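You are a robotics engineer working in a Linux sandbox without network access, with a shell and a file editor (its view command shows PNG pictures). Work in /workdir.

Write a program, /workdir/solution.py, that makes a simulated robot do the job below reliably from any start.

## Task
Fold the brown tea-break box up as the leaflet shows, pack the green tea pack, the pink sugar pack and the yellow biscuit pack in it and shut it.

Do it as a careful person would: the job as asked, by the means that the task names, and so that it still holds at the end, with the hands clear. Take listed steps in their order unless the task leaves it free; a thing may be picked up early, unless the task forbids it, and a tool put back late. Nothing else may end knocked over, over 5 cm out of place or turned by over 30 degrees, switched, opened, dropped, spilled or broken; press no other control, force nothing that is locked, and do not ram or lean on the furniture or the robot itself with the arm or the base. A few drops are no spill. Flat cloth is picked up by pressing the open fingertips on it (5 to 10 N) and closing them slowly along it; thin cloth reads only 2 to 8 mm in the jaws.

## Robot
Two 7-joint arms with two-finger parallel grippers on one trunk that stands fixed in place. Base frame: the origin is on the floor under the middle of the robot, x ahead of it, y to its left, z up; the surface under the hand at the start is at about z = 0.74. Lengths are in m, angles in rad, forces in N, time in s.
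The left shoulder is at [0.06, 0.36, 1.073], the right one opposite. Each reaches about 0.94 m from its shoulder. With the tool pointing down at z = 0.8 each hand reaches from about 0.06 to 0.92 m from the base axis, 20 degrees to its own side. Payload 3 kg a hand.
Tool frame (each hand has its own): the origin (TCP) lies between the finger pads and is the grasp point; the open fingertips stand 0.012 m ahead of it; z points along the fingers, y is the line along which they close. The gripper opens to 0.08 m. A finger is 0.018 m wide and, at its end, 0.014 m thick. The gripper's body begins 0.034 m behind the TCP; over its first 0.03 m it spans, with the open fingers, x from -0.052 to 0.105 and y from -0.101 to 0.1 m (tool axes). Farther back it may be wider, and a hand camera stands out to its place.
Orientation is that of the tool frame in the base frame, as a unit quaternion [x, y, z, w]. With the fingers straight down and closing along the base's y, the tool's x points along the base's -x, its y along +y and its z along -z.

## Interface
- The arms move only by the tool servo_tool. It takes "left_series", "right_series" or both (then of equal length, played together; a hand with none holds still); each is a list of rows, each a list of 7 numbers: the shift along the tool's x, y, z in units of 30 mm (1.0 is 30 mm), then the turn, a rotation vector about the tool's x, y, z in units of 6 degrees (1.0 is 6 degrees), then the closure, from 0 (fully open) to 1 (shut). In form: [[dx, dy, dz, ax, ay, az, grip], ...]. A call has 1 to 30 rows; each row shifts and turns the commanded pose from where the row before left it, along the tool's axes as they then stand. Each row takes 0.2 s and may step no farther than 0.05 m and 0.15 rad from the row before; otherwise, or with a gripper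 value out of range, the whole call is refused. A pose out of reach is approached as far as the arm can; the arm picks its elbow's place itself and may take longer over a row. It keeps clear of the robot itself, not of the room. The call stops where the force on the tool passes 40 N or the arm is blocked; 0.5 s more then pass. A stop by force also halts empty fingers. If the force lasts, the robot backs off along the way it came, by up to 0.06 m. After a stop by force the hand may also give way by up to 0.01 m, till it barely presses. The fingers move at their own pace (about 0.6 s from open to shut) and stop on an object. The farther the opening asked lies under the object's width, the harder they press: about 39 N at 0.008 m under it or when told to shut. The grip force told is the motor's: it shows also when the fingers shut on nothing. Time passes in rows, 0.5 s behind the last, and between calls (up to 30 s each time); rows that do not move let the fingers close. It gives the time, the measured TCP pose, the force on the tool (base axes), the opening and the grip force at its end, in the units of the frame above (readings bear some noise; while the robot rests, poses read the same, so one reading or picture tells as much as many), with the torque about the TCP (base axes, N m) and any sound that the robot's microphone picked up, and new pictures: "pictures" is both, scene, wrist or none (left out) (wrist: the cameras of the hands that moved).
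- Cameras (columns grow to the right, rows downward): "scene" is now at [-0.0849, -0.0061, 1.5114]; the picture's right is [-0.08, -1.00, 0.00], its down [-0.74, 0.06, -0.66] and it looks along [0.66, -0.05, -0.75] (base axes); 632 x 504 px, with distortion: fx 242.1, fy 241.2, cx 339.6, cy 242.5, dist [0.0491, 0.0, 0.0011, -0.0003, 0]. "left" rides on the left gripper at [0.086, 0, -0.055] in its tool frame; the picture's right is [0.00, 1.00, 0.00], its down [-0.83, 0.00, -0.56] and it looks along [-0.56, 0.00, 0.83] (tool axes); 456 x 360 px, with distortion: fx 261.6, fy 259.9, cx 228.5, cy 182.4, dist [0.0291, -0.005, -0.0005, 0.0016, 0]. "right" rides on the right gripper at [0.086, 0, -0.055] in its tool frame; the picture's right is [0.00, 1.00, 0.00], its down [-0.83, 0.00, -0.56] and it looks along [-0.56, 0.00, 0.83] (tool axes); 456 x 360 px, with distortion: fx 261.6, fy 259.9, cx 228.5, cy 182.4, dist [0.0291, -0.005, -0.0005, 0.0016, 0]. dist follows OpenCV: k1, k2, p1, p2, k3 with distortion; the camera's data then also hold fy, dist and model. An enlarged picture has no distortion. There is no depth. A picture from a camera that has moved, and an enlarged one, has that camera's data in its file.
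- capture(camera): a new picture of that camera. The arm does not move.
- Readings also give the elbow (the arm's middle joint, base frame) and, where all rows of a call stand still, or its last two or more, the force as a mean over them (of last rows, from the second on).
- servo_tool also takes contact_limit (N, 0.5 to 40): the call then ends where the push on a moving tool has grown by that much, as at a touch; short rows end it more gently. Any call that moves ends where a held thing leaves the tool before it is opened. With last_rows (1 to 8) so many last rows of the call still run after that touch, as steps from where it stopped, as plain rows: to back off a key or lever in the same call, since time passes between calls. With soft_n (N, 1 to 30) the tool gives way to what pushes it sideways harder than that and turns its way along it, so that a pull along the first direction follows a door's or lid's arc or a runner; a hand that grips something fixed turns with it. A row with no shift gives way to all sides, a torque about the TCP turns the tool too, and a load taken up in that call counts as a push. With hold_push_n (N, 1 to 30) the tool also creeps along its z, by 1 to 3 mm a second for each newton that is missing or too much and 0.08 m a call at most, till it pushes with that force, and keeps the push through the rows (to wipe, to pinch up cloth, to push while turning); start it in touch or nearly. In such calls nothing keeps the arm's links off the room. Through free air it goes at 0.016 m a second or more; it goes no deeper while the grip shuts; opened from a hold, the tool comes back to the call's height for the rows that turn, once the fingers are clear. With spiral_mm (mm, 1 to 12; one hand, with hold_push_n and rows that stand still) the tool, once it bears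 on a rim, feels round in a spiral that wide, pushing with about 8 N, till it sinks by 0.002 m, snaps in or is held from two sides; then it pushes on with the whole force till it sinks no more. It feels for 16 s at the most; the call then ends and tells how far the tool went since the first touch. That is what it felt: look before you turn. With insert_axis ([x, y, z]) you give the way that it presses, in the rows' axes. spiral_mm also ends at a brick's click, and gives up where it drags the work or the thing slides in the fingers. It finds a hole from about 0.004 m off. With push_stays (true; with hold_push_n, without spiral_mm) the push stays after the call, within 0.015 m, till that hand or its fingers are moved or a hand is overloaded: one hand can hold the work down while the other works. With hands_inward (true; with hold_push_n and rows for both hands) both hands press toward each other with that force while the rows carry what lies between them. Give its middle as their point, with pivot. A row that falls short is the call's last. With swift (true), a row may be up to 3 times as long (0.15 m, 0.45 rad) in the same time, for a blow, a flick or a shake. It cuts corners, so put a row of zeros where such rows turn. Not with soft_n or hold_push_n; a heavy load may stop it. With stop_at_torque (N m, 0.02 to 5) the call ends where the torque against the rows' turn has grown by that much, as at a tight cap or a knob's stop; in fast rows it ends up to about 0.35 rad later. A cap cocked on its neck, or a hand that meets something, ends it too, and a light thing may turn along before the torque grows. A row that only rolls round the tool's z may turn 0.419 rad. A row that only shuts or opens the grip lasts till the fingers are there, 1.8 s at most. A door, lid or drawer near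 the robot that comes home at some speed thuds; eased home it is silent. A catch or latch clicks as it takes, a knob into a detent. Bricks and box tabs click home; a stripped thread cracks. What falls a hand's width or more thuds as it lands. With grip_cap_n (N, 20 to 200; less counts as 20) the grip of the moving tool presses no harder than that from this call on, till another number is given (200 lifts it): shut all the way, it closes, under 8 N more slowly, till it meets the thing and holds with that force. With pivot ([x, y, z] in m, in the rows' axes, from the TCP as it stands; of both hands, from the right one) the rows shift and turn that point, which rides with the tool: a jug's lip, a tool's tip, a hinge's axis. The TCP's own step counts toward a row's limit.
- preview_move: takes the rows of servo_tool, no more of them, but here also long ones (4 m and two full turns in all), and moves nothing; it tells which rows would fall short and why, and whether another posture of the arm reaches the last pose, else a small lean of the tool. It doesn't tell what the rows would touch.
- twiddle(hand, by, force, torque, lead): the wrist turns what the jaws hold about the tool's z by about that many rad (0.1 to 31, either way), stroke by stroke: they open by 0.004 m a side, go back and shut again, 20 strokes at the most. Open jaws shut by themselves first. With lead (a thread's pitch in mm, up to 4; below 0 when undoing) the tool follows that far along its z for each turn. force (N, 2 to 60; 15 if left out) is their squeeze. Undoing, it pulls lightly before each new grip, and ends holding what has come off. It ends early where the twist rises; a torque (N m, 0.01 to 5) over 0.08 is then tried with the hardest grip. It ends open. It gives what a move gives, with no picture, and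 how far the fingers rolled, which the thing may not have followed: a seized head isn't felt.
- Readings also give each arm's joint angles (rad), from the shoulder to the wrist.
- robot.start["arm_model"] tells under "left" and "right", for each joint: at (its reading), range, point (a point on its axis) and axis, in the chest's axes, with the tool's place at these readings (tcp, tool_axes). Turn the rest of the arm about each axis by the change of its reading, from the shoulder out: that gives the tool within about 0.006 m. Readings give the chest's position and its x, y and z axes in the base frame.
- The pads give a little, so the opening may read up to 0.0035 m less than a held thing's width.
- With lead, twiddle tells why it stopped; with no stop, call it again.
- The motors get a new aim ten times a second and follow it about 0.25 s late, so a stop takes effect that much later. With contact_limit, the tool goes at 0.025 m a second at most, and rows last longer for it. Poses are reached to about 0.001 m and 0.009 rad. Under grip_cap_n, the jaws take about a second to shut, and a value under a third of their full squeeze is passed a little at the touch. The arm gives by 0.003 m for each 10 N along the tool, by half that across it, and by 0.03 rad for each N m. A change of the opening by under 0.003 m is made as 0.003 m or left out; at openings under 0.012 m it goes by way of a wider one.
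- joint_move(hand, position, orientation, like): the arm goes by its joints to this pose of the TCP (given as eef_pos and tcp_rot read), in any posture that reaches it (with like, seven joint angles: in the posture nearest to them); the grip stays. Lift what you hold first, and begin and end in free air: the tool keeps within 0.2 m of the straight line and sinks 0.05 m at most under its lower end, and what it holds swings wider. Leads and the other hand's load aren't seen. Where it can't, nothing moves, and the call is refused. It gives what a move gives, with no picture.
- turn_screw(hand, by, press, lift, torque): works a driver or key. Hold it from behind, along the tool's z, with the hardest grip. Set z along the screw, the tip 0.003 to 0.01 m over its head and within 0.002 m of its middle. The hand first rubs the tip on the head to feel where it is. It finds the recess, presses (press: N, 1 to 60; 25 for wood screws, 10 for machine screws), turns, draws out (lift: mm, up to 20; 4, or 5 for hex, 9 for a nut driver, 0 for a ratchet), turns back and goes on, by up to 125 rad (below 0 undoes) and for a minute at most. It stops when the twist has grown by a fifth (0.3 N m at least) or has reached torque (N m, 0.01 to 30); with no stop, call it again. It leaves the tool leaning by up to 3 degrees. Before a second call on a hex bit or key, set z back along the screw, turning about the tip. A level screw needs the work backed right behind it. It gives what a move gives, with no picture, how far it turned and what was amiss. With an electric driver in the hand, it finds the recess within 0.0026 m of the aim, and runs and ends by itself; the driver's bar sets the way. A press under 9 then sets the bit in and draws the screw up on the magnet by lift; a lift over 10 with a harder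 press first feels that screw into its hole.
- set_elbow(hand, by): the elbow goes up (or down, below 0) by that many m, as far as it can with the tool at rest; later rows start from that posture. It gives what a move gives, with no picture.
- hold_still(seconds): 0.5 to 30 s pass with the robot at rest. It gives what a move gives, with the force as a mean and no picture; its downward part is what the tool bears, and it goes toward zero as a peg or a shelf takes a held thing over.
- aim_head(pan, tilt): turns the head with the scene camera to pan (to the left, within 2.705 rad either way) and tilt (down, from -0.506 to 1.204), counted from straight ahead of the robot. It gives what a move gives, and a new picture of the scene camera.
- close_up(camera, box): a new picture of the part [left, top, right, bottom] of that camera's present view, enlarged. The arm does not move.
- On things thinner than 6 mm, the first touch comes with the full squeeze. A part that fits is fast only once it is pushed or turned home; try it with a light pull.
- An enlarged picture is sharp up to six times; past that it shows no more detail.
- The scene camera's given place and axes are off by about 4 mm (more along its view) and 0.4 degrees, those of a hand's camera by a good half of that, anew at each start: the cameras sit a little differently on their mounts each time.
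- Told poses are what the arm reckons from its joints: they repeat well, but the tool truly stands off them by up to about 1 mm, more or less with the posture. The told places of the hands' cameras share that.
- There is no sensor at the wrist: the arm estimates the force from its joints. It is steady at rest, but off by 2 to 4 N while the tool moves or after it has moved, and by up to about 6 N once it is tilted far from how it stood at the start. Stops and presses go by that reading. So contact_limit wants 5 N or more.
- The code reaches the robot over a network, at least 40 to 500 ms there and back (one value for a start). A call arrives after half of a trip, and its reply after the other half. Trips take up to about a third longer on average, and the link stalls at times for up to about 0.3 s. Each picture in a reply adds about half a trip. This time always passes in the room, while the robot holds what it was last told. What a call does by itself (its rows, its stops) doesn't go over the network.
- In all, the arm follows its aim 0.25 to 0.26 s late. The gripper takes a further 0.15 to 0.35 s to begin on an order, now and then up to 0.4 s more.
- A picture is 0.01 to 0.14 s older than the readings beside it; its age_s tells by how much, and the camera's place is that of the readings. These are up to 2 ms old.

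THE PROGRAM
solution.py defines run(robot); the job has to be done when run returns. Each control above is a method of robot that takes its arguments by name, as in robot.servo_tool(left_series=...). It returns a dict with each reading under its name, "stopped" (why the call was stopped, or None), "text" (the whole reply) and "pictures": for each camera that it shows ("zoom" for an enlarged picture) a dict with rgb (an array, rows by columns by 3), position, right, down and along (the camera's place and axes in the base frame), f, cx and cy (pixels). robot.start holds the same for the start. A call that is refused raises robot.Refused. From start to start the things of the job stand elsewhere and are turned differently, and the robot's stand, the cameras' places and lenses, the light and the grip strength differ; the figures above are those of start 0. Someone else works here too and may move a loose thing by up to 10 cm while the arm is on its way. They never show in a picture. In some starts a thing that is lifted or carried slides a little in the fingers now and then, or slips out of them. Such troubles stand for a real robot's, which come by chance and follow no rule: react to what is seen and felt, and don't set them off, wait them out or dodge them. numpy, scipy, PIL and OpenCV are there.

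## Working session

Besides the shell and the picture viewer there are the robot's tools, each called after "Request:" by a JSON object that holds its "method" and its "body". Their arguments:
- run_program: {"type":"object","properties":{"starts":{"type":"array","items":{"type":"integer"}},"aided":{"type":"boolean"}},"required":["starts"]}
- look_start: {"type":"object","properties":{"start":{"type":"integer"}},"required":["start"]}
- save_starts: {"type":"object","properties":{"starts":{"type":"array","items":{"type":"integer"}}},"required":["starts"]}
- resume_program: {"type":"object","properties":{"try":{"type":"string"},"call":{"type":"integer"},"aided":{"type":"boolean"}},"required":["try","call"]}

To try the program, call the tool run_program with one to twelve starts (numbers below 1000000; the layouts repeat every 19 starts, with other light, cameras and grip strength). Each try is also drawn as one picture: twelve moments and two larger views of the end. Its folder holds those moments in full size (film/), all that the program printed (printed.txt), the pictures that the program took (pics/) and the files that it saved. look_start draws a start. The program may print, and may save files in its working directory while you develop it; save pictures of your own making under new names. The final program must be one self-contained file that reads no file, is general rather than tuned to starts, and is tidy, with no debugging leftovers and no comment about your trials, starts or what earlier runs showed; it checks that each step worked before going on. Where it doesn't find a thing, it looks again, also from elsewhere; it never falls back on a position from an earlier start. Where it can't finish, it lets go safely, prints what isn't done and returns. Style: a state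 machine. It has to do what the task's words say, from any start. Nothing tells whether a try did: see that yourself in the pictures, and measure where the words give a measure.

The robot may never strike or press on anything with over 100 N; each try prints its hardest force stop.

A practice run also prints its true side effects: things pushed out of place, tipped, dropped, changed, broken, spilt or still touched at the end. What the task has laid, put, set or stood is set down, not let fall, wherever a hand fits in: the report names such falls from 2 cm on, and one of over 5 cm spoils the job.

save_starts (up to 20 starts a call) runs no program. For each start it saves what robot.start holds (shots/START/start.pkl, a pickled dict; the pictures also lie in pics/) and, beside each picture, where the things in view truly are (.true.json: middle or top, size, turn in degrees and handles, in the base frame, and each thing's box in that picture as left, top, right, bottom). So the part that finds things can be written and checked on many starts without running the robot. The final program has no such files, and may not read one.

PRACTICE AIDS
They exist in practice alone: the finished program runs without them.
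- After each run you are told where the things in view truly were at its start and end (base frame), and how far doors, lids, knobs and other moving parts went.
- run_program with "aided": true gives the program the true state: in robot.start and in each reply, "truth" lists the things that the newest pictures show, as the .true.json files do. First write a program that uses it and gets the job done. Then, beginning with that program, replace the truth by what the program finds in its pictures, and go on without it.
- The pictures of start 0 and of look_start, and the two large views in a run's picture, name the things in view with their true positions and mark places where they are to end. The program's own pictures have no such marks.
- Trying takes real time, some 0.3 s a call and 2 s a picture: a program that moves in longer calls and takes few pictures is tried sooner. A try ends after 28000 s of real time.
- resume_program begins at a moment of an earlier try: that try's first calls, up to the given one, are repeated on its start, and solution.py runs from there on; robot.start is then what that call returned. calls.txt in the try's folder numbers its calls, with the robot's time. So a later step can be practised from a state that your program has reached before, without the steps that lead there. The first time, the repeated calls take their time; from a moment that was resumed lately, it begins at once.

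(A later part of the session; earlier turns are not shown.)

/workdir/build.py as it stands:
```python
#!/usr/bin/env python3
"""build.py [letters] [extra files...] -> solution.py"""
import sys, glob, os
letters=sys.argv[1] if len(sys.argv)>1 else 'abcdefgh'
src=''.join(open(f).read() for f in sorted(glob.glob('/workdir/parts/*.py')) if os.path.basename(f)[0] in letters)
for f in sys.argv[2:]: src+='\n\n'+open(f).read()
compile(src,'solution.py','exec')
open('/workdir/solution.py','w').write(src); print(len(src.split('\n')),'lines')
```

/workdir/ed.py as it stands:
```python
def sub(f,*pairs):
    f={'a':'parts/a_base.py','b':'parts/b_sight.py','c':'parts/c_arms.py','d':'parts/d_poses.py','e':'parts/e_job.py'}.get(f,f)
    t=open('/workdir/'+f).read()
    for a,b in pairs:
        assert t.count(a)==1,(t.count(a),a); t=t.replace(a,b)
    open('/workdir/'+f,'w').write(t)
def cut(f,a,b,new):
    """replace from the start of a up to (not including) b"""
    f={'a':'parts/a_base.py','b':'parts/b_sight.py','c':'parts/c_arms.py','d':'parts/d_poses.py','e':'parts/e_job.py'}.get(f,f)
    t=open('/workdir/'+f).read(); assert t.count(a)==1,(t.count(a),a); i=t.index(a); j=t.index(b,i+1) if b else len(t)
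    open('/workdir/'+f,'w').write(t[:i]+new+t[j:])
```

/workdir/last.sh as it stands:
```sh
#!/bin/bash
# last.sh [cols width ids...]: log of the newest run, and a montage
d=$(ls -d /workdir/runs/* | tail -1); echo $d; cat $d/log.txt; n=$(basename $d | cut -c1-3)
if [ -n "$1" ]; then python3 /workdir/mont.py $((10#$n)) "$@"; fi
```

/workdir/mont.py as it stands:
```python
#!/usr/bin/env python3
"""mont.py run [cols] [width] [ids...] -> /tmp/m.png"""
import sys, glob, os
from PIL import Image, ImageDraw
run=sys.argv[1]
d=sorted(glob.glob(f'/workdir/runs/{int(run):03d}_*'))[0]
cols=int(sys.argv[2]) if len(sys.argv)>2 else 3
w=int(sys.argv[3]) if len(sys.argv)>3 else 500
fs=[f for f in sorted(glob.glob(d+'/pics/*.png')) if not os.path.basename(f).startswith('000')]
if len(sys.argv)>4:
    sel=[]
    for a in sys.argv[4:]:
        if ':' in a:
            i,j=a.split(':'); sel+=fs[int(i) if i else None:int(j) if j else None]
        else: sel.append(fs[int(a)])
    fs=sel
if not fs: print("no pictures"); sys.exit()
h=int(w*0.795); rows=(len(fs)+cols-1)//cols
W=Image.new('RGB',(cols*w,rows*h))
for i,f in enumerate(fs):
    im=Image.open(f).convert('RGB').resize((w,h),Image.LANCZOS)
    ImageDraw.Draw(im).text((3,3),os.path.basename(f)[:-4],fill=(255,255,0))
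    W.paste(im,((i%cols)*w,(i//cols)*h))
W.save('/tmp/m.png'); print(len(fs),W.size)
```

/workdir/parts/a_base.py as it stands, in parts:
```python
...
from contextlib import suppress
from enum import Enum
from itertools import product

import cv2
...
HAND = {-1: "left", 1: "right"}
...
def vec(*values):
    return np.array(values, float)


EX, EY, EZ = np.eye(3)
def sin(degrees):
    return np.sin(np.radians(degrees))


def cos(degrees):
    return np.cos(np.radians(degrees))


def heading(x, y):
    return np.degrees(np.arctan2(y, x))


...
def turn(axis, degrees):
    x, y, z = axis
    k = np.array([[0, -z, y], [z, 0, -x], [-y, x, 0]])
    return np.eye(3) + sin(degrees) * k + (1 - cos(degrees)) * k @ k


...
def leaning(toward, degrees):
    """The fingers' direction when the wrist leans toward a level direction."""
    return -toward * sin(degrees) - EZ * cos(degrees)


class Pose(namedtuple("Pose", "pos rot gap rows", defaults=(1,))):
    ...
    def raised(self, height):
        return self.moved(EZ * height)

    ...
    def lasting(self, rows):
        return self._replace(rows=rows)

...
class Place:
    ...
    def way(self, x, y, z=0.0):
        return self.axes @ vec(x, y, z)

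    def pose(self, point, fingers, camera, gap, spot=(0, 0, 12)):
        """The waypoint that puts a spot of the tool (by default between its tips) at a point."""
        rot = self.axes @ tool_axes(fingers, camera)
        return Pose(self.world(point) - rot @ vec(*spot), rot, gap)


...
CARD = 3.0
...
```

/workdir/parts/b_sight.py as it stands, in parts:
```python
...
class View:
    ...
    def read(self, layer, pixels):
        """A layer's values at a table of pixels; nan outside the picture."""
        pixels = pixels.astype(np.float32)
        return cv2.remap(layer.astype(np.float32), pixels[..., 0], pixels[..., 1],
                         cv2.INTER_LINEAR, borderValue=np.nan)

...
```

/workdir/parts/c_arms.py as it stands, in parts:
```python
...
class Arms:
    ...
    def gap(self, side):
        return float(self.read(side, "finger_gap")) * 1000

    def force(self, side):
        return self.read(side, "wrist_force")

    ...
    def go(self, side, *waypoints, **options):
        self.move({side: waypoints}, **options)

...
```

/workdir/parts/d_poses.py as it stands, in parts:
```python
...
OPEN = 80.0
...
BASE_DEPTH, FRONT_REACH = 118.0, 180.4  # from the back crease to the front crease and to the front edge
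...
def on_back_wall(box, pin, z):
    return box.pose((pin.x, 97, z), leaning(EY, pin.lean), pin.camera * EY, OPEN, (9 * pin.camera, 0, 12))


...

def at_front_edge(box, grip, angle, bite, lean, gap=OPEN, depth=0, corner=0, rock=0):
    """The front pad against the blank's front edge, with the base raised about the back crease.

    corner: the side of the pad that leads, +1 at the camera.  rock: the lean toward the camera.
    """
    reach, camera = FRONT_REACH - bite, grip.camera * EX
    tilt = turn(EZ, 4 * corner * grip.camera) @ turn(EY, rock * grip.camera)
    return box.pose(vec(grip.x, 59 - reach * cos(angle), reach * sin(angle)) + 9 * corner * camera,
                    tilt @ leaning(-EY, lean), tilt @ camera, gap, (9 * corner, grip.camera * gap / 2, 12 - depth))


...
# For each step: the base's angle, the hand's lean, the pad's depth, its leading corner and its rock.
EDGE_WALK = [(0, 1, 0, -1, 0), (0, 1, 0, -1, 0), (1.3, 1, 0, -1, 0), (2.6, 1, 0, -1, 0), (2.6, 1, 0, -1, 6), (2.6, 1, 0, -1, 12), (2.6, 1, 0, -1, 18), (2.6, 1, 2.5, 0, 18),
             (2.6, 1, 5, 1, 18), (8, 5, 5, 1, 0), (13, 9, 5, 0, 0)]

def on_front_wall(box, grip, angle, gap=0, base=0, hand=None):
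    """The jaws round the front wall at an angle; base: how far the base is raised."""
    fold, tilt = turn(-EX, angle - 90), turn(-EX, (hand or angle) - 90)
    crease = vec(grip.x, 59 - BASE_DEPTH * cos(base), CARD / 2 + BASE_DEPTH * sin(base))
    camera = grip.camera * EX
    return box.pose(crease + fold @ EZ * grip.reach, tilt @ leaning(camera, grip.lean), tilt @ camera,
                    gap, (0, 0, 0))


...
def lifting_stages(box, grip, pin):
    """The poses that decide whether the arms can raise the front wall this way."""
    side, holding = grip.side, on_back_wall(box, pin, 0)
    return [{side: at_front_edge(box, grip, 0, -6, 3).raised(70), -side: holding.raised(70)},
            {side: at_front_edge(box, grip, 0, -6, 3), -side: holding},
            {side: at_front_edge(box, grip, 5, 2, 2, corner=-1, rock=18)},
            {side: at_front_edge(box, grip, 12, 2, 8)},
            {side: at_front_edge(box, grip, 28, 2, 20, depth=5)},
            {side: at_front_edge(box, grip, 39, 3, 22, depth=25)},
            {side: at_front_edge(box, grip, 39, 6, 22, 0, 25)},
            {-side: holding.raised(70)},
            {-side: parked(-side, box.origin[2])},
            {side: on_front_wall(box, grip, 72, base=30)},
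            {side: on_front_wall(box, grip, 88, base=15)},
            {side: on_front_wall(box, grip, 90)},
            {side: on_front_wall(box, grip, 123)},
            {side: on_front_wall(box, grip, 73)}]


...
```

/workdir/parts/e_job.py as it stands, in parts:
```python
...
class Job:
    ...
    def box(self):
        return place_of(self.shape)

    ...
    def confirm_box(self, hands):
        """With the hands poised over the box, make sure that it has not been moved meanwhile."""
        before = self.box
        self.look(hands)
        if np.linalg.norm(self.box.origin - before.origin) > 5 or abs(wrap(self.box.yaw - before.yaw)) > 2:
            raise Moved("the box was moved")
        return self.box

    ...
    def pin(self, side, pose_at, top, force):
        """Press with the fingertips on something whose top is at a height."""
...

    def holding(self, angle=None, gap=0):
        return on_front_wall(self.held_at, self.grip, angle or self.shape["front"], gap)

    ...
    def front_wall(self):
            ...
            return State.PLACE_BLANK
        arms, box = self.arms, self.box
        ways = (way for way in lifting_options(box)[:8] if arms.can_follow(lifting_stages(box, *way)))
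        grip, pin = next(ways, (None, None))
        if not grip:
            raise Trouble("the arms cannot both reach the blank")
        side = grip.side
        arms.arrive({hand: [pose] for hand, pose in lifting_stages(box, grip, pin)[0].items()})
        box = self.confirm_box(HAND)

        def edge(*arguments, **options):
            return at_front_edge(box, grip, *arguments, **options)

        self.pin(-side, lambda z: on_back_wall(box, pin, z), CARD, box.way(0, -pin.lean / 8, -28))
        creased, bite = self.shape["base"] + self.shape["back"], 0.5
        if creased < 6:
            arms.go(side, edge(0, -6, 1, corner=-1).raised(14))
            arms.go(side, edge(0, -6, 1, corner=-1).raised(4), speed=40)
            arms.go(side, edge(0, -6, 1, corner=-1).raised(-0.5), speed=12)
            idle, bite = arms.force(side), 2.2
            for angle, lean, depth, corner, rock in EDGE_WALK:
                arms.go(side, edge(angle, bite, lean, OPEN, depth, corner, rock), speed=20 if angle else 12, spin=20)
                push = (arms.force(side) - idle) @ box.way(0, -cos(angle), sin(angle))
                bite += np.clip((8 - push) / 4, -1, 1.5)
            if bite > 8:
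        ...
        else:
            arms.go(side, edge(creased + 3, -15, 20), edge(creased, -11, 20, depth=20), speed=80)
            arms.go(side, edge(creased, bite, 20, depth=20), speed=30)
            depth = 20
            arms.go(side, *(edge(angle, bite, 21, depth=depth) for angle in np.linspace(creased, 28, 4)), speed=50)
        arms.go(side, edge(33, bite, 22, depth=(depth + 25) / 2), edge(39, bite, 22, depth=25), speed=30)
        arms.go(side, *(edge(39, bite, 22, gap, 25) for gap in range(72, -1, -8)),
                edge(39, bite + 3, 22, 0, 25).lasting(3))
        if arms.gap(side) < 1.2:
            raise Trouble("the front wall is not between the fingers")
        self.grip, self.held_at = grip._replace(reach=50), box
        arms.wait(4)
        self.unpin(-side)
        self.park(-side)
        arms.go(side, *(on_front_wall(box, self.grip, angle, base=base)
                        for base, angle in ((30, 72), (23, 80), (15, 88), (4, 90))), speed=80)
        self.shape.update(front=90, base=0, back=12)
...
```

```bash
cd /workdir; ./last.sh | cut -c1-200
```

```text
/workdir/runs/082_start9
resumed /workdir/runs/079_start9/state_0029_FRONT_WALL.pkl
[29] t=48 FRONT_WALL (elbow 0.00, Fmax 0)
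  [30] look 1532/1552 d0.4,0.2,0.1 (465,35,-118) err(-0.2,-0.2,-0.2)
  [35] look 872/928 d0.2,0.2,0.1 (464,35,-118) err(-1.3,0.1,-0.1) lw=-3/0
   t=63.0 b=0.0 F=-0.0 edge y-121.4 z0.0 | A dy-6.8 dz4.8 B dy-8.0 dz4.7 F(0.7,-2.8,1.3) j6=0.16 seen True
   t=64.5 b=0.0 F=0.0 edge y-121.4 z0.0 | A dy-6.1 dz1.4 B dy-7.4 dz1.4 F(-1.1,-3.2,5.1) j6=0.15 seen True
   t=66.8 b=0.0 F=0.0 edge y-121.4 z0.0 | A dy0.1 dz1.5 B dy-1.1 dz1.4 F(-0.6,-9.7,7.7) j6=0.16 seen True
   t=68.2 b=0.0 F=0.0 edge y-121.4 z0.0 | A dy0.1 dz1.5 B dy-1.1 dz1.4 F(-0.8,-9.8,7.8) j6=0.16 seen True
   t=69.8 b=0.3 F=0.5 edge y-121.4 z1.5 | A dy0.3 dz1.7 B dy-0.9 dz1.7 F(1.0,-9.0,-0.5) j6=0.18 seen True
   t=71.4 b=1.7 F=0.5 edge y-121.4 z5.9 | A dy0.6 dz1.8 B dy-0.6 dz1.8 F(-0.6,-7.5,-0.8) j6=0.19 seen True
   t=72.9 b=1.5 F=0.5 edge y-121.4 z5.3 | A dy1.2 dz2.1 B dy-0.1 dz0.2 F(3.2,-7.7,-1.0) j6=0.14 seen True
   t=74.5 b=0.0 F=0.5 edge y-121.4 z0.5 | A dy5.7 dz8.6 B dy4.6 dz4.9 F(1.5,-3.4,1.0) j6=0.13 seen True
   t=76.1 b=0.0 F=-0.1 edge y-121.4 z-0.1 | A dy6.9 dz8.8 B dy5.7 dz3.3 F(2.6,-0.6,3.0) j6=0.13 seen True
   t=77.7 b=0.0 F=-0.1 edge y-121.4 z-0.1 | A dy8.4 dz8.5 B dy8.3 dz3.0 F(-0.9,-2.8,0.4) j6=0.17 seen True
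   t=79.2 b=0.0 F=-0.1 edge y-121.4 z-0.1 | A dy9.0 dz9.8 B dy10.1 dz4.3 F(0.7,-3.6,-1.2) j6=0.21 seen True
   t=81.4 b=0.0 F=-0.1 edge y-121.4 z-0.1 | A dy11.9 dz19.0 B dy13.2 dz19.0 F(0.9,-1.8,-0.6) j6=0.13 seen True
   t=83.6 b=0.0 F=-0.1 edge y-121.4 z-0.1 | A dy17.5 dz33.3 B dy17.5 dz33.4 F(1.1,-2.9,-1.2) j6=0.06 seen True
  [66] TROUBLE Trouble the front edge slipped off the finger @ step:1664 front_wall:1349
    truth (466,36,-119,0)
[69] t=84 END FRONT_WALL real 88 (elbow -0.29, Fmax 26)
```

```bash
cd /workdir; python3 - <<'EOF'
from ed import *
cut('d','EDGE_WALK = ','\n\ndef on_front_wall','''EDGE_WALK = [(0, 2.6, 0, -1, 0), (0, 2.6, 0, -1, 0), (2, 2.6, 0, -1, 0), (5.5, 2.6, 0, -1, 0), (5.5, 2.6, 0, -1, 6), (5.5, 2.6, 0, -1, 12), (5.5, 2.6, 0, -1, 18), (5.5, 2.6, 2.5, 0, 18),
             (5.5, 2.6, 5, 1, 18), (8, 5, 5, 1, 0), (13, 9, 5, 0, 0)]
''')
t=open('parts/e_job.py').read().replace('edge(0, -6, 1, corner','edge(0, -6, 2.6, corner'); open('parts/e_job.py','w').write(t)
EOF
./build.py abcde devtail.py
```

```text
1801 lines
```

Request:
{"method": "resume_program", "body": {"try": "079_start9", "call": 29, "aided": true}}

```text
start 9: the program ran to its end; ended at 94 s after 46 calls; force stops 0; side effects: tea mailer back is still touched; picture: runs/083_start9/film.png
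truly, at the start (base frame, m): brown tea-break box middle [0.465, 0.035, 0.741], turned -118.0 degrees; green tea pack middle [0.514, 0.337, 0.749], turned 45.0 degrees; brown tea-break box inside top [0.468, 0.033, 0.743], turned -118.0 degrees; pink sugar pack middle [0.681, -0.283, 0.748], turned 160.0 degrees; yellow biscuit pack middle [0.434, -0.363, 0.749], turned 32.0 degrees; brown tea-break box left inner wall middle [0.562, 0.215, 0.741], turned to 0.0 degrees (shut 90.0, open 0.0); brown tea-break box left wall top middle [0.546, 0.184, 0.741], turned to 0.0 degrees (shut 90.0, open 0.0); brown tea-break box right lid wing middle [0.569, -0.152, 0.741], turned to 0.0 degrees (shut 90.0, open 0.0); brown tea-break box left outer wall middle [0.529, 0.154, 0.741], turned to -0.0 degrees (shut 90.0, open 0.0); brown tea-break box left front ear middle [0.446, 0.188, 0.741], turned to -0.0 degrees (shut 90.0, open 0.0); brown tea-break box right back ear middle [0.483, -0.118, 0.741], turned to 0.0 degrees (shut 90.0, open 0.0); brown tea-break box right inner wall middle [0.368, -0.145, 0.741], turned to 0.0 degrees (shut 90.0, open 0.0); brown tea-break box left back ear middle [0.603, 0.104, 0.741], turned to 0.0 degrees (shut 90.0, open 0.0); brown tea-break box right wall top middle [0.384, -0.115, 0.741], turned to 0.0 degrees (shut 90.0, open 0.0); brown tea-break box right outer wall middle [0.401, -0.084, 0.741], turned to -0.0 degrees (shut 90.0, open 0.0); brown tea-break box front wall middle [0.385, 0.078, 0.741], turned to 0.0 degrees (shut 90.0, open 0.0)
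truly, at the end (base frame, m): brown tea-break box middle [0.469, 0.036, 0.744], turned -119.0 degrees; brown tea-break box inside top [0.473, 0.034, 0.746], turned -119.0 degrees; pink sugar pack middle [0.681, -0.283, 0.748], turned 160.0 degrees; yellow biscuit pack middle [0.434, -0.363, 0.749], turned 32.0 degrees; brown tea-break box back wall middle [0.548, -0.008, 0.741], turned to 2.6 degrees (shut 90.0, open 0.0); brown tea-break box lid middle [0.626, -0.052, 0.742], turned to 0.3 degrees (shut 90.0, open 0.0); brown tea-break box front wall middle [0.391, 0.08, 0.754], turned to 11.2 degrees (shut 90.0, open 0.0); brown tea-break box right back ear middle [0.485, -0.117, 0.742], turned to 0.1 degrees (shut 90.0, open 0.0); brown tea-break box left front ear middle [0.454, 0.19, 0.754], turned to -0.0 degrees (shut 90.0, open 0.0); brown tea-break box right lid wing middle [0.57, -0.153, 0.742], turned to 0.2 degrees (shut 90.0, open 0.0); brown tea-break box left back ear middle [0.609, 0.102, 0.742], turned to 0.1 degrees (shut 90.0, open 0.0); brown tea-break box right outer wall middle [0.403, -0.081, 0.745], turned to 0.7 degrees (shut 90.0, open 0.0); brown tea-break box left outer wall middle [0.536, 0.154, 0.745], turned to 0.6 degrees (shut 90.0, open 0.0); brown tea-break box left lid wing middle [0.683, 0.048, 0.742], turned to 0.1 degrees (shut 90.0, open 0.0); brown tea-break box tuck flap middle [0.7, -0.094, 0.742], turned to -0.0 degrees (shut 90.0, open 0.0); brown tea-break box right wall top middle [0.386, -0.112, 0.745], turned to -0.0 degrees (shut 90.0, open 0.0)
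truly, parts that move: brown tea-break box left inner wall turns from 90 (shut) to 0 (open) degrees: 0 at the start, 0 to 0 on the way, 0 at the end; brown tea-break box left wall top turns from 90 (shut) to 0 (open) degrees: 0 at the start, 0 to 0 on the way, -0 at the end; brown tea-break box right lid wing turns from 90 (shut) to 0 (open) degrees: 0 at the start, 0 to 0.2 on the way, 0.2 at the end; brown tea-break box left outer wall turns from 90 (shut) to 0 (open) degrees: -0 at the start, -0 to 0.9 on the way, 0.6 at the end; brown tea-break box left front ear turns from 90 (shut) to 0 (open) degrees: -0 at the start, -0 to -0 on the way, -0 at the end; brown tea-break box right back ear turns from 90 (shut) to 0 (open) degrees: 0 at the start, 0 to 0.1 on the way, 0.1 at the end; brown tea-break box right inner wall turns from 90 (shut) to 0 (open) degrees: 0 at the start, 0 to 0 on the way, 0 at the end; brown tea-break box left back ear turns from 90 (shut) to 0 (open) degrees: 0 at the start, 0 to 0.1 on the way, 0.1 at the end
```

```bash
cd /workdir; ./last.sh | cut -c1-200
```

```text
/workdir/runs/083_start9
resumed /workdir/runs/079_start9/state_0029_FRONT_WALL.pkl
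[29] t=48 FRONT_WALL (elbow 0.00, Fmax 0)
  [30] look 1532/1552 d0.4,0.2,0.1 (465,35,-118) err(-0.2,-0.2,-0.2)
  [35] look 876/936 d0.2,0.2,0.1 (464,35,-118) err(-1.2,0.2,-0.1) lw=-3/0
   t=62.6 b=0.0 F=-0.0 edge y-121.4 z0.0 | A dy-5.6 dz4.5 B dy-6.8 dz4.5 F(0.8,-2.6,0.6) j6=0.12 seen True
   t=64.1 b=0.0 F=-0.0 edge y-121.4 z0.0 | A dy-5.7 dz0.8 B dy-6.9 dz0.8 F(1.7,-2.3,5.3) j6=0.11 seen True
   t=66.2 b=0.0 F=-0.0 edge y-121.4 z0.0 | A dy0.2 dz0.6 B dy-1.0 dz0.6 F(-0.1,-10.2,5.7) j6=0.14 seen True
   t=67.6 b=0.0 F=-0.0 edge y-121.4 z0.0 | A dy0.3 dz0.6 B dy-1.0 dz0.6 F(0.1,-9.8,5.7) j6=0.14 seen True
   t=69.1 b=1.4 F=-0.0 edge y-121.4 z4.4 | A dy0.5 dz0.6 B dy-0.8 dz0.7 F(2.7,-5.3,-1.9) j6=0.14 seen True
   t=70.9 b=4.4 F=1.2 edge y-120.9 z15.1 | A dy0.8 dz0.7 B dy-0.4 dz0.8 F(0.6,-7.1,-2.1) j6=0.17 seen True
   t=72.5 b=4.4 F=1.2 edge y-120.9 z15.1 | A dy1.2 dz0.9 B dy0.0 dz-1.0 F(-2.6,-8.3,-0.2) j6=0.13 seen True
   t=74.2 b=4.2 F=1.2 edge y-120.9 z14.5 | A dy1.3 dz1.1 B dy0.1 dz-2.6 F(1.8,-10.2,1.3) j6=0.11 seen True
   t=75.8 b=4.2 F=1.3 edge y-120.9 z14.6 | A dy1.6 dz1.4 B dy0.5 dz-4.0 F(-0.4,-10.7,-0.2) j6=0.11 seen True
   t=77.4 b=2.8 F=1.4 edge y-121.2 z10.3 | A dy2.2 dz5.8 B dy2.3 dz0.3 F(-2.6,-10.9,-0.5) j6=0.15 seen True
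   t=79.0 b=2.9 F=1.4 edge y-121.2 z10.7 | A dy1.3 dz5.8 B dy2.4 dz0.2 F(-4.1,-11.6,-0.9) j6=0.18 seen True
   t=81.4 b=4.8 F=1.5 edge y-120.8 z16.7 | A dy2.1 dz0.9 B dy3.3 dz0.9 F(-0.9,-10.4,-1.0) j6=0.13 seen True
   t=83.5 b=8.7 F=4.4 edge y-118.8 z32.0 | A dy3.4 dz1.0 B dy3.5 dz1.1 F(-1.4,-13.1,-0.5) j6=0.07 seen True
   t=86.1 b=21.3 F=9.4 edge y-105.4 z74.9 | A dy4.5 dz2.6 B dy4.5 dz2.7 F(-2.8,-13.0,2.1) j6=-0.20 seen True
   t=88.4 b=2.6 F=11.2 edge y-119.8 z20.3 | A dy50.9 dz67.7 B dy50.9 dz67.7 F(2.0,-3.6,-0.3) j6=-0.11 seen True
   t=92.4 b=2.6 F=11.2 edge y-119.8 z20.3 | A dy53.7 dz65.0 B dy53.8 dz65.0 F(0.8,-3.2,0.2) j6=-0.30 seen True
  [72] TROUBLE Trouble the front wall is not between the fingers @ step:1664 front_wall:1361
    truth b=3 F=11 (469,36,-119,3)
[75] t=92 END FRONT_WALL real 99 (elbow -0.29, Fmax 26)
```

```bash
cd /workdir; for s in 0 2 4 12 17; do echo $s; grep "front_wall:13" runs/079_start$s/moves.txt | sed -n 8,9p | cut -c1-120; done; python3 - <<'EOF'
from ed import *
cut('d','EDGE_WALK = ','\n\ndef on_front_wall','''EDGE_WALK = [(0, 2.6, 0, -1, 0), (0, 2.6, 0, -1, 0), (2, 2.6, 0, -1, 0), (5.5, 2.6, 0, -1, 0), (5.5, 2.6, 0, -1, 14), (5.5, 2.6, 1.1, -0.5, 14), (5.5, 2.6, 2.2, 0, 14), (5.5, 2.6, 3.3, 0.5, 14),
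             (5.5, 2.6, 4.4, 1, 14), (5.5, 2.6, 4.4, 1, 7), (5.5, 2.6, 4.4, 1, 0), (8, 5, 4.4, 0, 0), (13, 9, 4.4, 0, 0)]
''')
EOF
./build.py abcde devtail.py
```

```text
0
   [44] Lfront_wall:1333 r(44.9,-81.2,2.8) F(1,-6,5) g80.0 j2.1,-0.5,0.4,-0.5 e-0.24
   [45] Lfront_wall:1333 r(44.9,-81.1,2.7) F(1,-6,4) g80.0 j2.1,-0.5,0.4,-0.5 e-0.24
2
   [42] Lfront_wall:1333 l(45.2,-80.9,3.1) F(-2,-9,2) g80.0 j1.9,-0.5,0.6,-0.3 e0.30
   [43] Lfront_wall:1333 l(45.2,-80.8,3.1) F(-2,-9,3) g80.0 j1.9,-0.5,0.6,-0.3 e0.30
4
   [42] Lfront_wall:1333 r(44.1,-81.6,2.8) F(-0,-5,6) g79.9 j2.7,-0.4,0.0,-1.1 e-0.27
   [43] Lfront_wall:1333 r(44.1,-81.6,2.8) F(-0,-5,6) g79.9 j2.7,-0.4,0.0,-1.1 e-0.27
12
   [28] Lfront_wall:1333 l(-44.3,-81.6,2.9) F(-1,-4,4) g80.0 j2.2,-0.7,0.4,-0.8 e0.23
   [29] Lfront_wall:1333 l(-44.2,-81.4,2.7) F(-2,-7,5) g80.0 j2.2,-0.7,0.4,-0.8 e0.23
17
   [57] Lfront_wall:1330 r(44.9,-87.2,2.9) F(2,0,4) g80.0 j2.6,-0.8,0.2,0.1 e-0.22
   [58] Lfront_wall:1333 r(45.1,-80.5,2.6) F(2,-5,5) g80.0 j2.6,-0.8,0.2,0.0 e-0.23
1801 lines
```

Request:
{"method": "resume_program", "body": {"try": "079_start0", "call": 29, "aided": true}}

```text
start 0: the program ran to its end; ended at 130 s after 63 calls; force stops 0; side effects: none; picture: runs/084_start0/film.png
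truly, at the start (base frame, m): brown tea-break box middle [0.573, 0.054, 0.741], turned -91.0 degrees; green tea pack middle [0.779, 0.271, 0.749], turned 152.0 degrees; brown tea-break box inside top [0.577, 0.054, 0.743], turned -91.0 degrees; pink sugar pack middle [0.674, -0.353, 0.748], turned 28.0 degrees; yellow biscuit pack middle [0.517, -0.256, 0.749], turned -128.0 degrees; brown tea-break box left front ear middle [0.486, 0.181, 0.741], turned to -0.0 degrees (shut 90.0, open 0.0); brown tea-break box right inner wall middle [0.57, -0.15, 0.741], turned to 0.0 degrees (shut 90.0, open 0.0); brown tea-break box left outer wall middle [0.575, 0.189, 0.741], turned to -0.0 degrees (shut 90.0, open 0.0); brown tea-break box left wall top middle [0.576, 0.224, 0.741], turned to 0.0 degrees (shut 90.0, open 0.0); brown tea-break box left inner wall middle [0.576, 0.258, 0.741], turned to 0.0 degrees (shut 90.0, open 0.0); brown tea-break box front wall middle [0.483, 0.055, 0.741], turned to 0.0 degrees (shut 90.0, open 0.0); brown tea-break box right wall top middle [0.57, -0.116, 0.741], turned to 0.0 degrees (shut 90.0, open 0.0); brown tea-break box right outer wall middle [0.571, -0.081, 0.741], turned to -0.0 degrees (shut 90.0, open 0.0); brown tea-break box left back ear middle [0.664, 0.178, 0.741], turned to 0.0 degrees (shut 90.0, open 0.0); brown tea-break box right back ear middle [0.66, -0.074, 0.741], turned to 0.0 degrees (shut 90.0, open 0.0); brown tea-break box right front ear middle [0.482, -0.071, 0.741], turned to -0.0 degrees (shut 90.0, open 0.0)
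truly, at the end (base frame, m): brown tea-break box middle [0.573, 0.051, 0.75], turned -91.0 degrees; green tea pack middle [0.779, 0.271, 0.749], turned 152.0 degrees; brown tea-break box inside top [0.577, 0.051, 0.751], turned -91.0 degrees; pink sugar pack middle [0.674, -0.353, 0.748], turned 28.0 degrees; yellow biscuit pack middle [0.518, -0.33, 0.749], turned -179.0 degrees; brown tea-break box left inner wall middle [0.576, 0.256, 0.75], turned to -0.0 degrees (shut 90.0, open 0.0); brown tea-break box left front ear middle [0.51, 0.178, 0.788], turned to -0.0 degrees (shut 90.0, open 0.0); brown tea-break box left wall top middle [0.575, 0.221, 0.75], turned to -0.0 degrees (shut 90.0, open 0.0); brown tea-break box left outer wall middle [0.575, 0.186, 0.75], turned to 0.1 degrees (shut 90.0, open 0.0); thumb nut middle [0.675, 0.52, 0.747], turned -90.0 degrees; brown tea-break box right inner wall middle [0.571, -0.153, 0.75], turned to -0.0 degrees (shut 90.0, open 0.0); thumb nut middle [0.675, 0.6, 0.747], turned -90.0 degrees; brown tea-break box right front ear middle [0.507, -0.074, 0.788], turned to -0.0 degrees (shut 90.0, open 0.0); brown tea-break box right wall top middle [0.571, -0.118, 0.75], turned to -0.0 degrees (shut 90.0, open 0.0); brown tea-break box left back ear middle [0.663, 0.177, 0.742], turned to 0.1 degrees (shut 90.0, open 0.0); brown tea-break box front wall middle [0.508, 0.052, 0.789], turned to 69.5 degrees (shut 90.0, open 0.0)
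truly, parts that move: brown tea-break box left front ear turns from 90 (shut) to 0 (open) degrees: -0 at the start, -0 to -0 on the way, -0 at the end; brown tea-break box right inner wall turns from 90 (shut) to 0 (open) degrees: 0 at the start, 0 to 0 on the way, -0 at the end; brown tea-break box left outer wall turns from 90 (shut) to 0 (open) degrees: -0 at the start, -0 to 2.2 on the way, 0.1 at the end; brown tea-break box left wall top turns from 90 (shut) to 0 (open) degrees: 0 at the start, 0 to 0 on the way, -0 at the end; brown tea-break box left inner wall turns from 90 (shut) to 0 (open) degrees: 0 at the start, 0 to 0 on the way, -0 at the end; brown tea-break box front wall turns from 90 (shut) to 0 (open) degrees: 0 at the start, 0 to 119.1 on the way, 69.5 at the end; brown tea-break box right wall top turns from 90 (shut) to 0 (open) degrees: 0 at the start, 0 to 0 on the way, -0 at the end; brown tea-break box right outer wall turns from 90 (shut) to 0 (open) degrees: -0 at the start, -0 to 2.1 on the way, 0.2 at the end
```

```bash
cd /workdir; ./last.sh | cut -c1-200
```

```text
/workdir/runs/084_start0
resumed /workdir/runs/079_start0/state_0029_FRONT_WALL.pkl
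[29] t=50 FRONT_WALL (elbow 0.00, Fmax 0)
  [30] look 1512/1536 d0.5,0.2,0.1 (572,53,-91) err(-1.0,-1.0,0.3)
   preview: right: row 1, 2, 3, 4, 5, 6, 7, 8 (row 1: the arm is stretched; short by 0.02 m and 0.017 rad; another posture of the arm reaches the last pose)
  [36] look 1016/1076 d0.2,0.3,0.1 (572,53,-91) err(-0.6,-0.9,0.3)
   t=63.1 b=0.0 F=-0.0 edge y-121.4 z0.0 | A dy-5.8 dz4.6 B dy-7.0 dz4.6 F(-0.2,0.9,2.5) j6=0.40 seen True
   t=64.6 b=0.0 F=-0.0 edge y-121.4 z0.0 | A dy-6.1 dz0.8 B dy-7.3 dz0.8 F(0.8,0.4,5.1) j6=0.40 seen True
   t=66.5 b=0.0 F=-0.0 edge y-121.4 z0.0 | A dy0.2 dz1.3 B dy-0.9 dz1.2 F(-3.3,-5.4,4.9) j6=0.41 seen True
   t=67.8 b=0.0 F=-0.0 edge y-121.4 z0.0 | A dy0.2 dz1.2 B dy-0.9 dz1.2 F(-3.3,-5.4,4.8) j6=0.41 seen True
   t=69.3 b=1.3 F=-0.0 edge y-121.4 z4.1 | A dy1.0 dz1.2 B dy-0.2 dz1.2 F(0.6,-4.0,-0.3) j6=0.42 seen True
   t=71.0 b=4.2 F=1.1 edge y-121.0 z14.4 | A dy1.5 dz1.4 B dy0.4 dz1.4 F(1.2,-5.7,0.5) j6=0.44 seen True
   t=72.9 b=4.0 F=1.1 edge y-121.0 z13.8 | A dy1.8 dz1.9 B dy0.6 dz-2.4 F(-0.1,-5.8,0.5) j6=0.14 seen True
   t=74.3 b=4.0 F=1.1 edge y-121.0 z13.8 | A dy1.8 dz1.6 B dy1.2 dz-2.7 F(0.5,-7.5,1.5) j6=0.17 seen True
   t=75.6 b=3.5 F=1.2 edge y-121.1 z12.3 | A dy1.6 dz3.1 B dy1.8 dz-1.2 F(1.9,-7.6,0.8) j6=0.18 seen True
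   t=76.9 b=3.4 F=1.2 edge y-121.1 z12.0 | A dy1.4 dz3.4 B dy2.0 dz-1.0 F(1.3,-8.2,1.0) j6=0.18 seen True
   t=78.2 b=3.5 F=1.2 edge y-121.1 z12.3 | A dy0.8 dz3.2 B dy2.0 dz-1.1 F(1.9,-9.6,0.6) j6=0.20 seen True
   t=79.6 b=3.3 F=1.2 edge y-121.1 z11.7 | A dy0.9 dz0.7 B dy2.2 dz-1.4 F(1.4,-8.7,1.6) j6=0.32 seen True
   t=81.1 b=3.3 F=1.2 edge y-121.1 z11.7 | A dy1.0 dz-1.1 B dy2.2 dz-1.1 F(1.1,-9.6,1.1) j6=0.44 seen True
   t=82.8 b=5.7 F=1.6 edge y-120.5 z19.7 | A dy2.2 dz-1.1 B dy2.3 dz-1.0 F(1.1,-7.7,1.7) j6=0.42 seen True
   t=84.9 b=9.9 F=4.0 edge y-118.2 z35.3 | A dy2.4 dz-0.9 B dy2.5 dz-0.9 F(1.9,-9.6,2.9) j6=0.38 seen True
   t=87.2 b=24.2 F=7.3 edge y-102.6 z81.2 | A dy4.2 dz-2.5 B dy4.1 dz-2.6 F(-1.3,-5.6,1.6) j6=0.31 seen True
   t=89.5 b=28.4 F=23.5 edge y-84.5 z105.8 | A dy8.6 dz-14.3 B dy8.7 dz-14.3 F(2.3,-15.9,11.7) j6=0.35 seen True
   t=93.2 b=21.7 F=43.4 edge y-78.3 z101.1 | A dy10.2 dz-14.7 B dy10.2 dz-14.7 F(-1.8,1.3,3.2) j6=0.30 seen True
  [92] look 2116/2132 d0.5,0.3,0.1 (572,51,-91) err(-1.1,-0.0,0.5) b=8/8 F=71/70
[92] t=130 PLACE_BLANK (elbow -0.35, Fmax 22)
[92] t=130 END PLACE_BLANK real 210 (elbow 0.00, Fmax 0)
```

```bash
cd /workdir; python3 - <<'EOF'
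from ed import *
cut('d','EDGE_WALK = ','\n\ndef on_front_wall','''EDGE_WALK = [(0, 2.6, 0, 1, 0), (0, 2.6, 0, 1, 0), (2, 2.6, 0, 1, 0), (7.5, 2.6, 0, 1, 0), (7.5, 2.6, 0, 1, -13), (7.5, 2.6, 0.8, 0.8, -26), (7.5, 2.6, 2.6, 0.4, -26), (7.5, 2.6, 4.4, 0, -26), (7.5, 2.6, 6.2, -0.4, -26),
             (7.5, 2.6, 8, -1, -26), (7.5, 2.6, 7, -1, 0), (10, 5, 7, 0, 0), (13, 9, 7, 0, 0)]
''')
t=open('parts/e_job.py').read().replace('2.6, corner=-1','2.6, corner=1'); open('parts/e_job.py','w').write(t)
sub('d',('5, 2, 2, corner=-1, rock=18)','7.5, 2, 2.6, corner=-1, rock=-26)'))
EOF
./build.py abcde devtail.py
```

```text
1801 lines
```

Request:
{"method": "resume_program", "body": {"try": "079_start9", "call": 29, "aided": true}}

```text
start 9: the program ran to its end; ended at 134 s after 62 calls; force stops 0; side effects: none; picture: runs/085_start9/film.png
truly, at the start (base frame, m): brown tea-break box middle [0.465, 0.035, 0.741], turned -118.0 degrees; green tea pack middle [0.514, 0.337, 0.749], turned 45.0 degrees; brown tea-break box inside top [0.468, 0.033, 0.743], turned -118.0 degrees; pink sugar pack middle [0.681, -0.283, 0.748], turned 160.0 degrees; yellow biscuit pack middle [0.434, -0.363, 0.749], turned 32.0 degrees; brown tea-break box left inner wall middle [0.562, 0.215, 0.741], turned to 0.0 degrees (shut 90.0, open 0.0); brown tea-break box left wall top middle [0.546, 0.184, 0.741], turned to 0.0 degrees (shut 90.0, open 0.0); brown tea-break box right lid wing middle [0.569, -0.152, 0.741], turned to 0.0 degrees (shut 90.0, open 0.0); brown tea-break box left outer wall middle [0.529, 0.154, 0.741], turned to -0.0 degrees (shut 90.0, open 0.0); brown tea-break box left front ear middle [0.446, 0.188, 0.741], turned to -0.0 degrees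 (shut 90.0, open 0.0); brown tea-break box right back ear middle [0.483, -0.118, 0.741], turned to 0.0 degrees (shut 90.0, open 0.0); brown tea-break box right inner wall middle [0.368, -0.145, 0.741], turned to 0.0 degrees (shut 90.0, open 0.0); brown tea-break box left back ear middle [0.603, 0.104, 0.741], turned to 0.0 degrees (shut 90.0, open 0.0); brown tea-break box right wall top middle [0.384, -0.115, 0.741], turned to 0.0 degrees (shut 90.0, open 0.0); brown tea-break box right outer wall middle [0.401, -0.084, 0.741], turned to -0.0 degrees (shut 90.0, open 0.0); brown tea-break box front wall middle [0.385, 0.078, 0.741], turned to 0.0 degrees (shut 90.0, open 0.0)
truly, at the end (base frame, m): brown tea-break box middle [0.468, 0.038, 0.754], turned -118.0 degrees; green tea pack middle [0.519, 0.359, 0.749], turned 46.0 degrees; brown tea-break box inside top [0.472, 0.036, 0.754], turned -118.0 degrees; pink sugar pack middle [0.681, -0.283, 0.748], turned 160.0 degrees; yellow biscuit pack middle [0.434, -0.363, 0.749], turned 32.0 degrees; thumb nut middle [0.575, 0.52, 0.747], turned -90.0 degrees; brown tea-break box left front ear middle [0.472, 0.179, 0.795], turned to -0.0 degrees (shut 90.0, open 0.0); cup sign middle [0.666, 0.515, 0.795], turned -90.0 degrees; brown tea-break box left inner wall middle [0.564, 0.219, 0.754], turned to -0.0 degrees (shut 90.0, open 0.0); brown tea-break box left wall top middle [0.548, 0.188, 0.754], turned to -0.0 degrees (shut 90.0, open 0.0); thumb nut middle [0.575, 0.6, 0.747], turned -90.0 degrees; brown tea-break box left outer wall middle [0.531, 0.157, 0.754], turned to 0.2 degrees (shut 90.0, open 0.0); brown tea-break box right inner wall middle [0.373, -0.143, 0.754], turned to -0.0 degrees (shut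 90.0, open 0.0); brown tea-break box right lid wing middle [0.573, -0.148, 0.742], turned to 0.3 degrees (shut 90.0, open 0.0); brown tea-break box right wall top middle [0.389, -0.112, 0.754], turned to -0.0 degrees (shut 90.0, open 0.0); brown tea-break box right back ear middle [0.487, -0.115, 0.742], turned to 0.1 degrees (shut 90.0, open 0.0)
truly, parts that move: brown tea-break box left inner wall turns from 90 (shut) to 0 (open) degrees: 0 at the start, 0 to 0 on the way, -0 at the end; brown tea-break box left wall top turns from 90 (shut) to 0 (open) degrees: 0 at the start, 0 to 0 on the way, -0 at the end; brown tea-break box right lid wing turns from 90 (shut) to 0 (open) degrees: 0 at the start, 0 to 0.3 on the way, 0.3 at the end; brown tea-break box left outer wall turns from 90 (shut) to 0 (open) degrees: -0 at the start, -0 to 1.3 on the way, 0.2 at the end; brown tea-break box left front ear turns from 90 (shut) to 0 (open) degrees: -0 at the start, -0 to -0 on the way, -0 at the end; brown tea-break box right back ear turns from 90 (shut) to 0 (open) degrees: 0 at the start, 0 to 0.1 on the way, 0.1 at the end; brown tea-break box right inner wall turns from 90 (shut) to 0 (open) degrees: 0 at the start, 0 to 0 on the way, -0 at the end; brown tea-break box left back ear turns from 90 (shut) to 0 (open) degrees: 0 at the start, 0 to 0.1 on the way, 0.1 at the end
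```

```bash
cd /workdir; ./last.sh | cut -c1-200
```

```text
/workdir/runs/085_start9
resumed /workdir/runs/079_start9/state_0029_FRONT_WALL.pkl
[29] t=48 FRONT_WALL (elbow 0.00, Fmax 0)
  [30] look 1532/1552 d0.4,0.2,0.1 (465,35,-118) err(-0.2,-0.2,-0.2)
  [35] look 876/936 d0.2,0.2,0.1 (464,35,-118) err(-1.2,0.1,-0.1) lw=-3/0
   t=62.8 b=0.0 F=-0.0 edge y-121.4 z0.0 | A dy-7.3 dz4.2 B dy-6.0 dz4.2 F(0.4,-3.5,0.5) j6=0.12 seen True
   t=64.4 b=0.0 F=-0.0 edge y-121.4 z0.0 | A dy-7.7 dz0.9 B dy-6.4 dz0.9 F(0.6,-3.0,5.3) j6=0.12 seen True
   t=66.4 b=0.0 F=-0.0 edge y-121.4 z0.0 | A dy-1.0 dz0.6 B dy0.3 dz0.6 F(-0.7,-8.2,6.3) j6=0.14 seen True
   t=67.8 b=0.0 F=-0.0 edge y-121.4 z0.0 | A dy-1.0 dz0.6 B dy0.3 dz0.6 F(-0.5,-8.0,5.9) j6=0.14 seen True
   t=69.3 b=1.3 F=-0.0 edge y-121.4 z4.1 | A dy-0.3 dz0.8 B dy1.0 dz0.8 F(2.8,-8.2,-1.0) j6=0.15 seen True
   t=71.6 b=6.0 F=2.1 edge y-120.3 z21.1 | A dy-0.0 dz0.6 B dy1.3 dz0.7 F(-2.1,-9.2,-1.1) j6=0.19 seen True
   t=73.7 b=5.8 F=2.1 edge y-120.4 z20.5 | A dy0.5 dz-3.0 B dy1.7 dz1.0 F(-5.8,-13.1,0.9) j6=0.32 seen True
   t=75.7 b=5.7 F=2.1 edge y-120.4 z20.2 | A dy1.0 dz-5.8 B dy1.9 dz2.1 F(-0.4,-12.8,0.9) j6=0.54 seen True
   t=77.2 b=5.7 F=2.1 edge y-120.4 z20.2 | A dy1.4 dz-6.5 B dy1.9 dz1.5 F(-0.5,-13.2,0.1) j6=0.55 seen True
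   t=78.6 b=5.7 F=2.1 edge y-120.4 z20.2 | A dy1.8 dz-5.9 B dy1.8 dz2.1 F(1.8,-10.5,-1.5) j6=0.56 seen True
   t=80.0 b=5.8 F=2.1 edge y-120.4 z20.5 | A dy2.0 dz-6.0 B dy1.5 dz1.9 F(3.1,-13.0,-1.4) j6=0.56 seen True
   t=81.3 b=5.9 F=2.1 edge y-120.4 z20.8 | A dy1.8 dz-6.1 B dy0.7 dz1.8 F(2.3,-9.1,-0.1) j6=0.57 seen True
   t=83.9 b=6.2 F=2.1 edge y-120.3 z21.8 | A dy2.2 dz-6.5 B dy1.1 dz-6.5 F(4.0,-9.3,1.0) j6=0.17 seen True
   t=85.6 b=8.1 F=3.3 edge y-119.3 z29.0 | A dy2.5 dz-6.5 B dy2.5 dz-6.5 F(-1.0,-12.2,-1.6) j6=0.14 seen True
   t=87.4 b=10.4 F=4.8 edge y-117.7 z37.7 | A dy3.0 dz-6.0 B dy3.0 dz-6.0 F(-0.1,-11.9,0.7) j6=0.05 seen True
   t=89.8 b=24.8 F=7.6 edge y-101.6 z83.2 | A dy5.7 dz-7.0 B dy5.8 dz-7.0 F(1.1,-5.5,0.2) j6=-0.21 seen True
   t=92.1 b=34.7 F=6.3 edge y-86.1 z108.5 | A dy16.1 dz-21.1 B dy16.2 dz-21.1 F(2.5,-7.7,1.7) j6=-0.10 seen True
   t=96.0 b=32.3 F=15.9 edge y-83.5 z110.1 | A dy15.7 dz-24.2 B dy15.7 dz-24.1 F(3.2,-0.8,0.8) j6=-0.31 seen True
  [91] look 2136/2152 d0.4,0.3,0.1 (467,38,-118) err(-0.6,0.4,0.3) b=12/12 F=70/70
[91] t=133 PLACE_BLANK (elbow -0.35, Fmax 26)
[91] t=133 END PLACE_BLANK real 200 (elbow 0.00, Fmax 0)
```

```bash
cd /workdir; python3 - <<'EOF'
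from ed import *
cut('d','def at_front_edge','\n\ndef on_front_wall','''def at_front_edge(box, grip, angle, bite, lean, depth=0, corner=0, rock=0, gap=OPEN):
    """The front pad against the blank's front edge, with the base raised about the back crease.

    corner: the side of the pad that leads, +1 at the camera.  rock: the lean away from the camera.
    """
    reach, camera = FRONT_REACH - bite, grip.camera * EX
    tilt = turn(EZ, 4 * corner * grip.camera) @ turn(EY, -rock * grip.camera)
    return box.pose(vec(grip.x, 59 - reach * cos(angle), reach * sin(angle)) + 9 * corner * camera,
                    tilt @ leaning(-EY, lean), tilt @ camera, gap, (9 * corner, grip.camera * gap / 2, 12 - depth))


# The pad catches the card's end with one corner and lifts it by friction.  It rocks about that corner
# till the other is well under the card, and takes the edge on its face there.
# For each step: the base's angle, the hand's lean, the pad's depth, its leading corner and its rock.
EDGE_WALK = [(0, 2.6, 0, 1, 0), (0, 2.6, 0, 1, 0), (2, 2.6, 0, 1, 0), (7.5, 2.6, 0, 1, 0), (7.5, 2.6, 0, 1, 13),
             (7.5, 2.6, 0.8, 0.8, 26), (7.5, 2.6, 4.4, 0, 26), (7.5, 2.6, 8, -1, 26), (7.5, 2.6, 7, -1, 0),
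             (13, 9, 7, 0, 0)]
''')
sub('d',('7.5, 2, 2.6, corner=-1, rock=-26)','7.5, 2, 2.6, rock=26)'),
 ('grip, 28, 2, 20, depth=5)','grip, 28, 2, 22, 7)'),('grip, 39, 3, 22, depth=25)','grip, 39, 3, 22, 25)'),('grip, 39, 6, 22, 0, 25)','grip, 39, 6, 22, 25, gap=0)'))
cut('e','''        def edge(*arguments, **options):''','''        if arms.gap(side) < 1.2:''','''        edge = partial(at_front_edge, box, grip)
        self.pin(-side, lambda z: on_back_wall(box, pin, z), CARD, box.way(0, -pin.lean / 8, -28))
        angle, bite, lean, depth = self.catch_edge(side, edge)
        arms.go(side, *(edge(a, bite, b, depth) for a, b in np.linspace((angle, lean), (30, 22), 5)), speed=50)
        arms.go(side, edge(34, bite, 22, (depth + 25) / 2), edge(39, bite, 22, 25), speed=30)
        arms.go(side, *(edge(39, bite, 22, 25, gap=gap) for gap in range(72, -1, -8)),
                edge(39, bite + 3, 22, 25, gap=0).lasting(3))
''')
sub('e',('''        box = self.confirm_box(HAND)

        edge = partial''','''        box = self.confirm_box(HAND)
        edge = partial'''),
('''    def holding(self, angle=None''','''    def catch_edge(self, side, edge):
        """Get a pad under the front edge of the pinned blank; gives the pad's angle, bite, lean and depth."""
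        arms, base = self.arms, self.shape["base"] + self.shape["back"]
        ahead, height = sum(length * vec(cos(angle), sin(angle)) for length, angle in (
            (BASE_DEPTH, base), (FRONT_REACH - BASE_DEPTH, base + self.shape["front"])))
        if height > 10:
            angle, bite = heading(ahead, height), FRONT_REACH + 0.5 - np.hypot(ahead, height)
            lean = np.clip(height / 1.5, 8, 20)
            depth = min(height - 1.5 - 14 * sin(lean), 20)
            arms.go(side, edge(angle + 3, bite - 15, lean), edge(angle, bite - 11, lean, depth), speed=80)
            arms.go(side, edge(angle, bite, lean, depth), speed=30)
            return angle, bite, lean, depth
        start = edge(0, -6, *EDGE_WALK[0][1:])
        arms.go(side, start.raised(14))
        arms.go(side, start.raised(4), speed=40)
        arms.go(side, start.raised(-0.5), speed=12)
        idle, bite = arms.force(side), 2.2
        for angle, lean, depth, corner, rock in EDGE_WALK:
            arms.go(side, edge(angle, bite, lean, depth, corner, rock), speed=20 if angle else 12, spin=20)
            push = (arms.force(side) - idle) @ self.box.way(0, -cos(angle), sin(angle))
            bite += np.clip((7.5 - push) / 4, -1, 1.5)
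        return angle, bite - 1, lean, depth

    def holding(self, angle=None'''))
sub('a',('from enum import Enum\n','from enum import Enum\nfrom functools import partial\n'))
EOF
grep -n "side_walls" runs/079_start12/moves.txt | tail -14 | cut -c1-170; for r in runs/07[0-6]_start1; do grep -B8 -A1 "side_walls" $r/moves.txt >/dev/null && echo $r $(grep -c side_walls $r/moves.txt); done; ls runs/079_start12/pics | tail -8
```

```text
114:   [180] Lside_walls:1486 l(-273.0,-29.7,3.8) F(-1,1,-0) g42.0 j2.5,0.7,0.2,-0.2 e0.23
115:   [181] Lside_walls:1486 l(-271.8,-29.0,4.0) F(-2,1,-0) g41.9 j2.5,0.7,0.2,-0.2 e0.23
116:   [182] Lside_walls:1486 l(-270.6,-29.4,4.0) F(-2,1,-0) g41.9 j2.5,0.7,0.2,-0.2 e0.22
117:   [183] Lside_walls:1486 l(-270.1,-29.7,4.0) F(-4,2,-0) g41.6 j2.5,0.7,0.2,-0.2 e0.22
118:   [184] Lside_walls:1489 l(-268.4,-29.7,3.8) F(-6,2,-0) g41.3 j2.5,0.7,0.2,-0.2 e0.22 r(67.4,-65.9,32.9) F(6,-4,12) g2.6 j2.7,0.0,-0.1,-1.1 e-0.28
119:   [185] Lside_walls:1491 l(-161.4,-29.6,104.7) F(-2,1,1) g41.9 j2.4,0.3,0.5,0.3 e0.24
120:   [186] Lside_walls:1494 l(-146.0,-30.1,106.7) F(-1,1,1) g41.9 j2.4,0.3,0.5,0.3 e0.23 r(66.0,-60.6,33.4) F(0,-3,11) g2.6 j2.6,0.0,0.1,-1.1 e-0.31
121:   [187] Lside_walls:1496 l(-111.1,-30.3,95.5) F(-0,3,1) g41.9 j2.3,0.4,0.5,0.3 e0.21
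122:   [188] Lside_walls:1497 l(-87.3,-30.0,24.4) F(0,1,1) g50.1 j2.2,0.6,0.4,0.3 e0.16
123:   [189] Lside_walls:1498 l(-99.8,-29.4,26.7) F(1,1,9) g9.0 j2.3,0.6,0.4,0.2 e0.17
124:   [190] Lside_walls:1503 l(-99.8,-29.4,26.6) F(-1,-2,20) g9.0 j2.3,0.6,0.4,0.2 e0.17
125:   [191] Lside_walls:1503 l(-99.7,-29.2,26.5) F(-2,-2,24) g9.0 j2.3,0.6,0.4,0.2 e0.17
126:   [192] Lside_walls:1503 l(-99.7,-29.2,26.4) F(-3,-4,29) g9.0 j2.3,0.6,0.4,0.2 e0.17
127:   [193] Lside_walls:1503 l(-99.8,-29.0,26.2) F(-5,-6,35) g9.1 j2.3,0.6,0.4,0.2 e0.17
runs/076_start1 53
209_right.json
209_right.png
230_zoom.json
230_zoom.png
231_left.json
231_left.png
232_right.json
232_right.png
```

```bash
cd /workdir; grep -n "side_walls" runs/076_start1/moves.txt | awk '/:1(4[5-9]|5)[0-9]+/' | grep -v ">" | awk 'NR>=12' | cut -c1-110; grep heard runs/076_start1/log.txt; python3 - <<'EOF'
from PIL import Image
import numpy as np
W=Image.new('RGB',(1368,1080))
def g(f,box=None,s=(684,540)):
    im=Image.open(f).convert('RGB'); im=im.crop(box) if box else im
    return Image.fromarray(((np.array(im.resize(s,Image.LANCZOS))/255)**0.7*255).astype('uint8'))
W.paste(g('runs/079_start12/pics/231_left.png'),(0,0)); W.paste(g('runs/079_start12/pics/232_right.png'),(684,0)); W.paste(g('runs/079_start12/pics/230_zoom.png'),(0,540))
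W.save('/tmp/m.png')
EOF
```

```text
   [204] heard click, click
   [238] heard click, click
```

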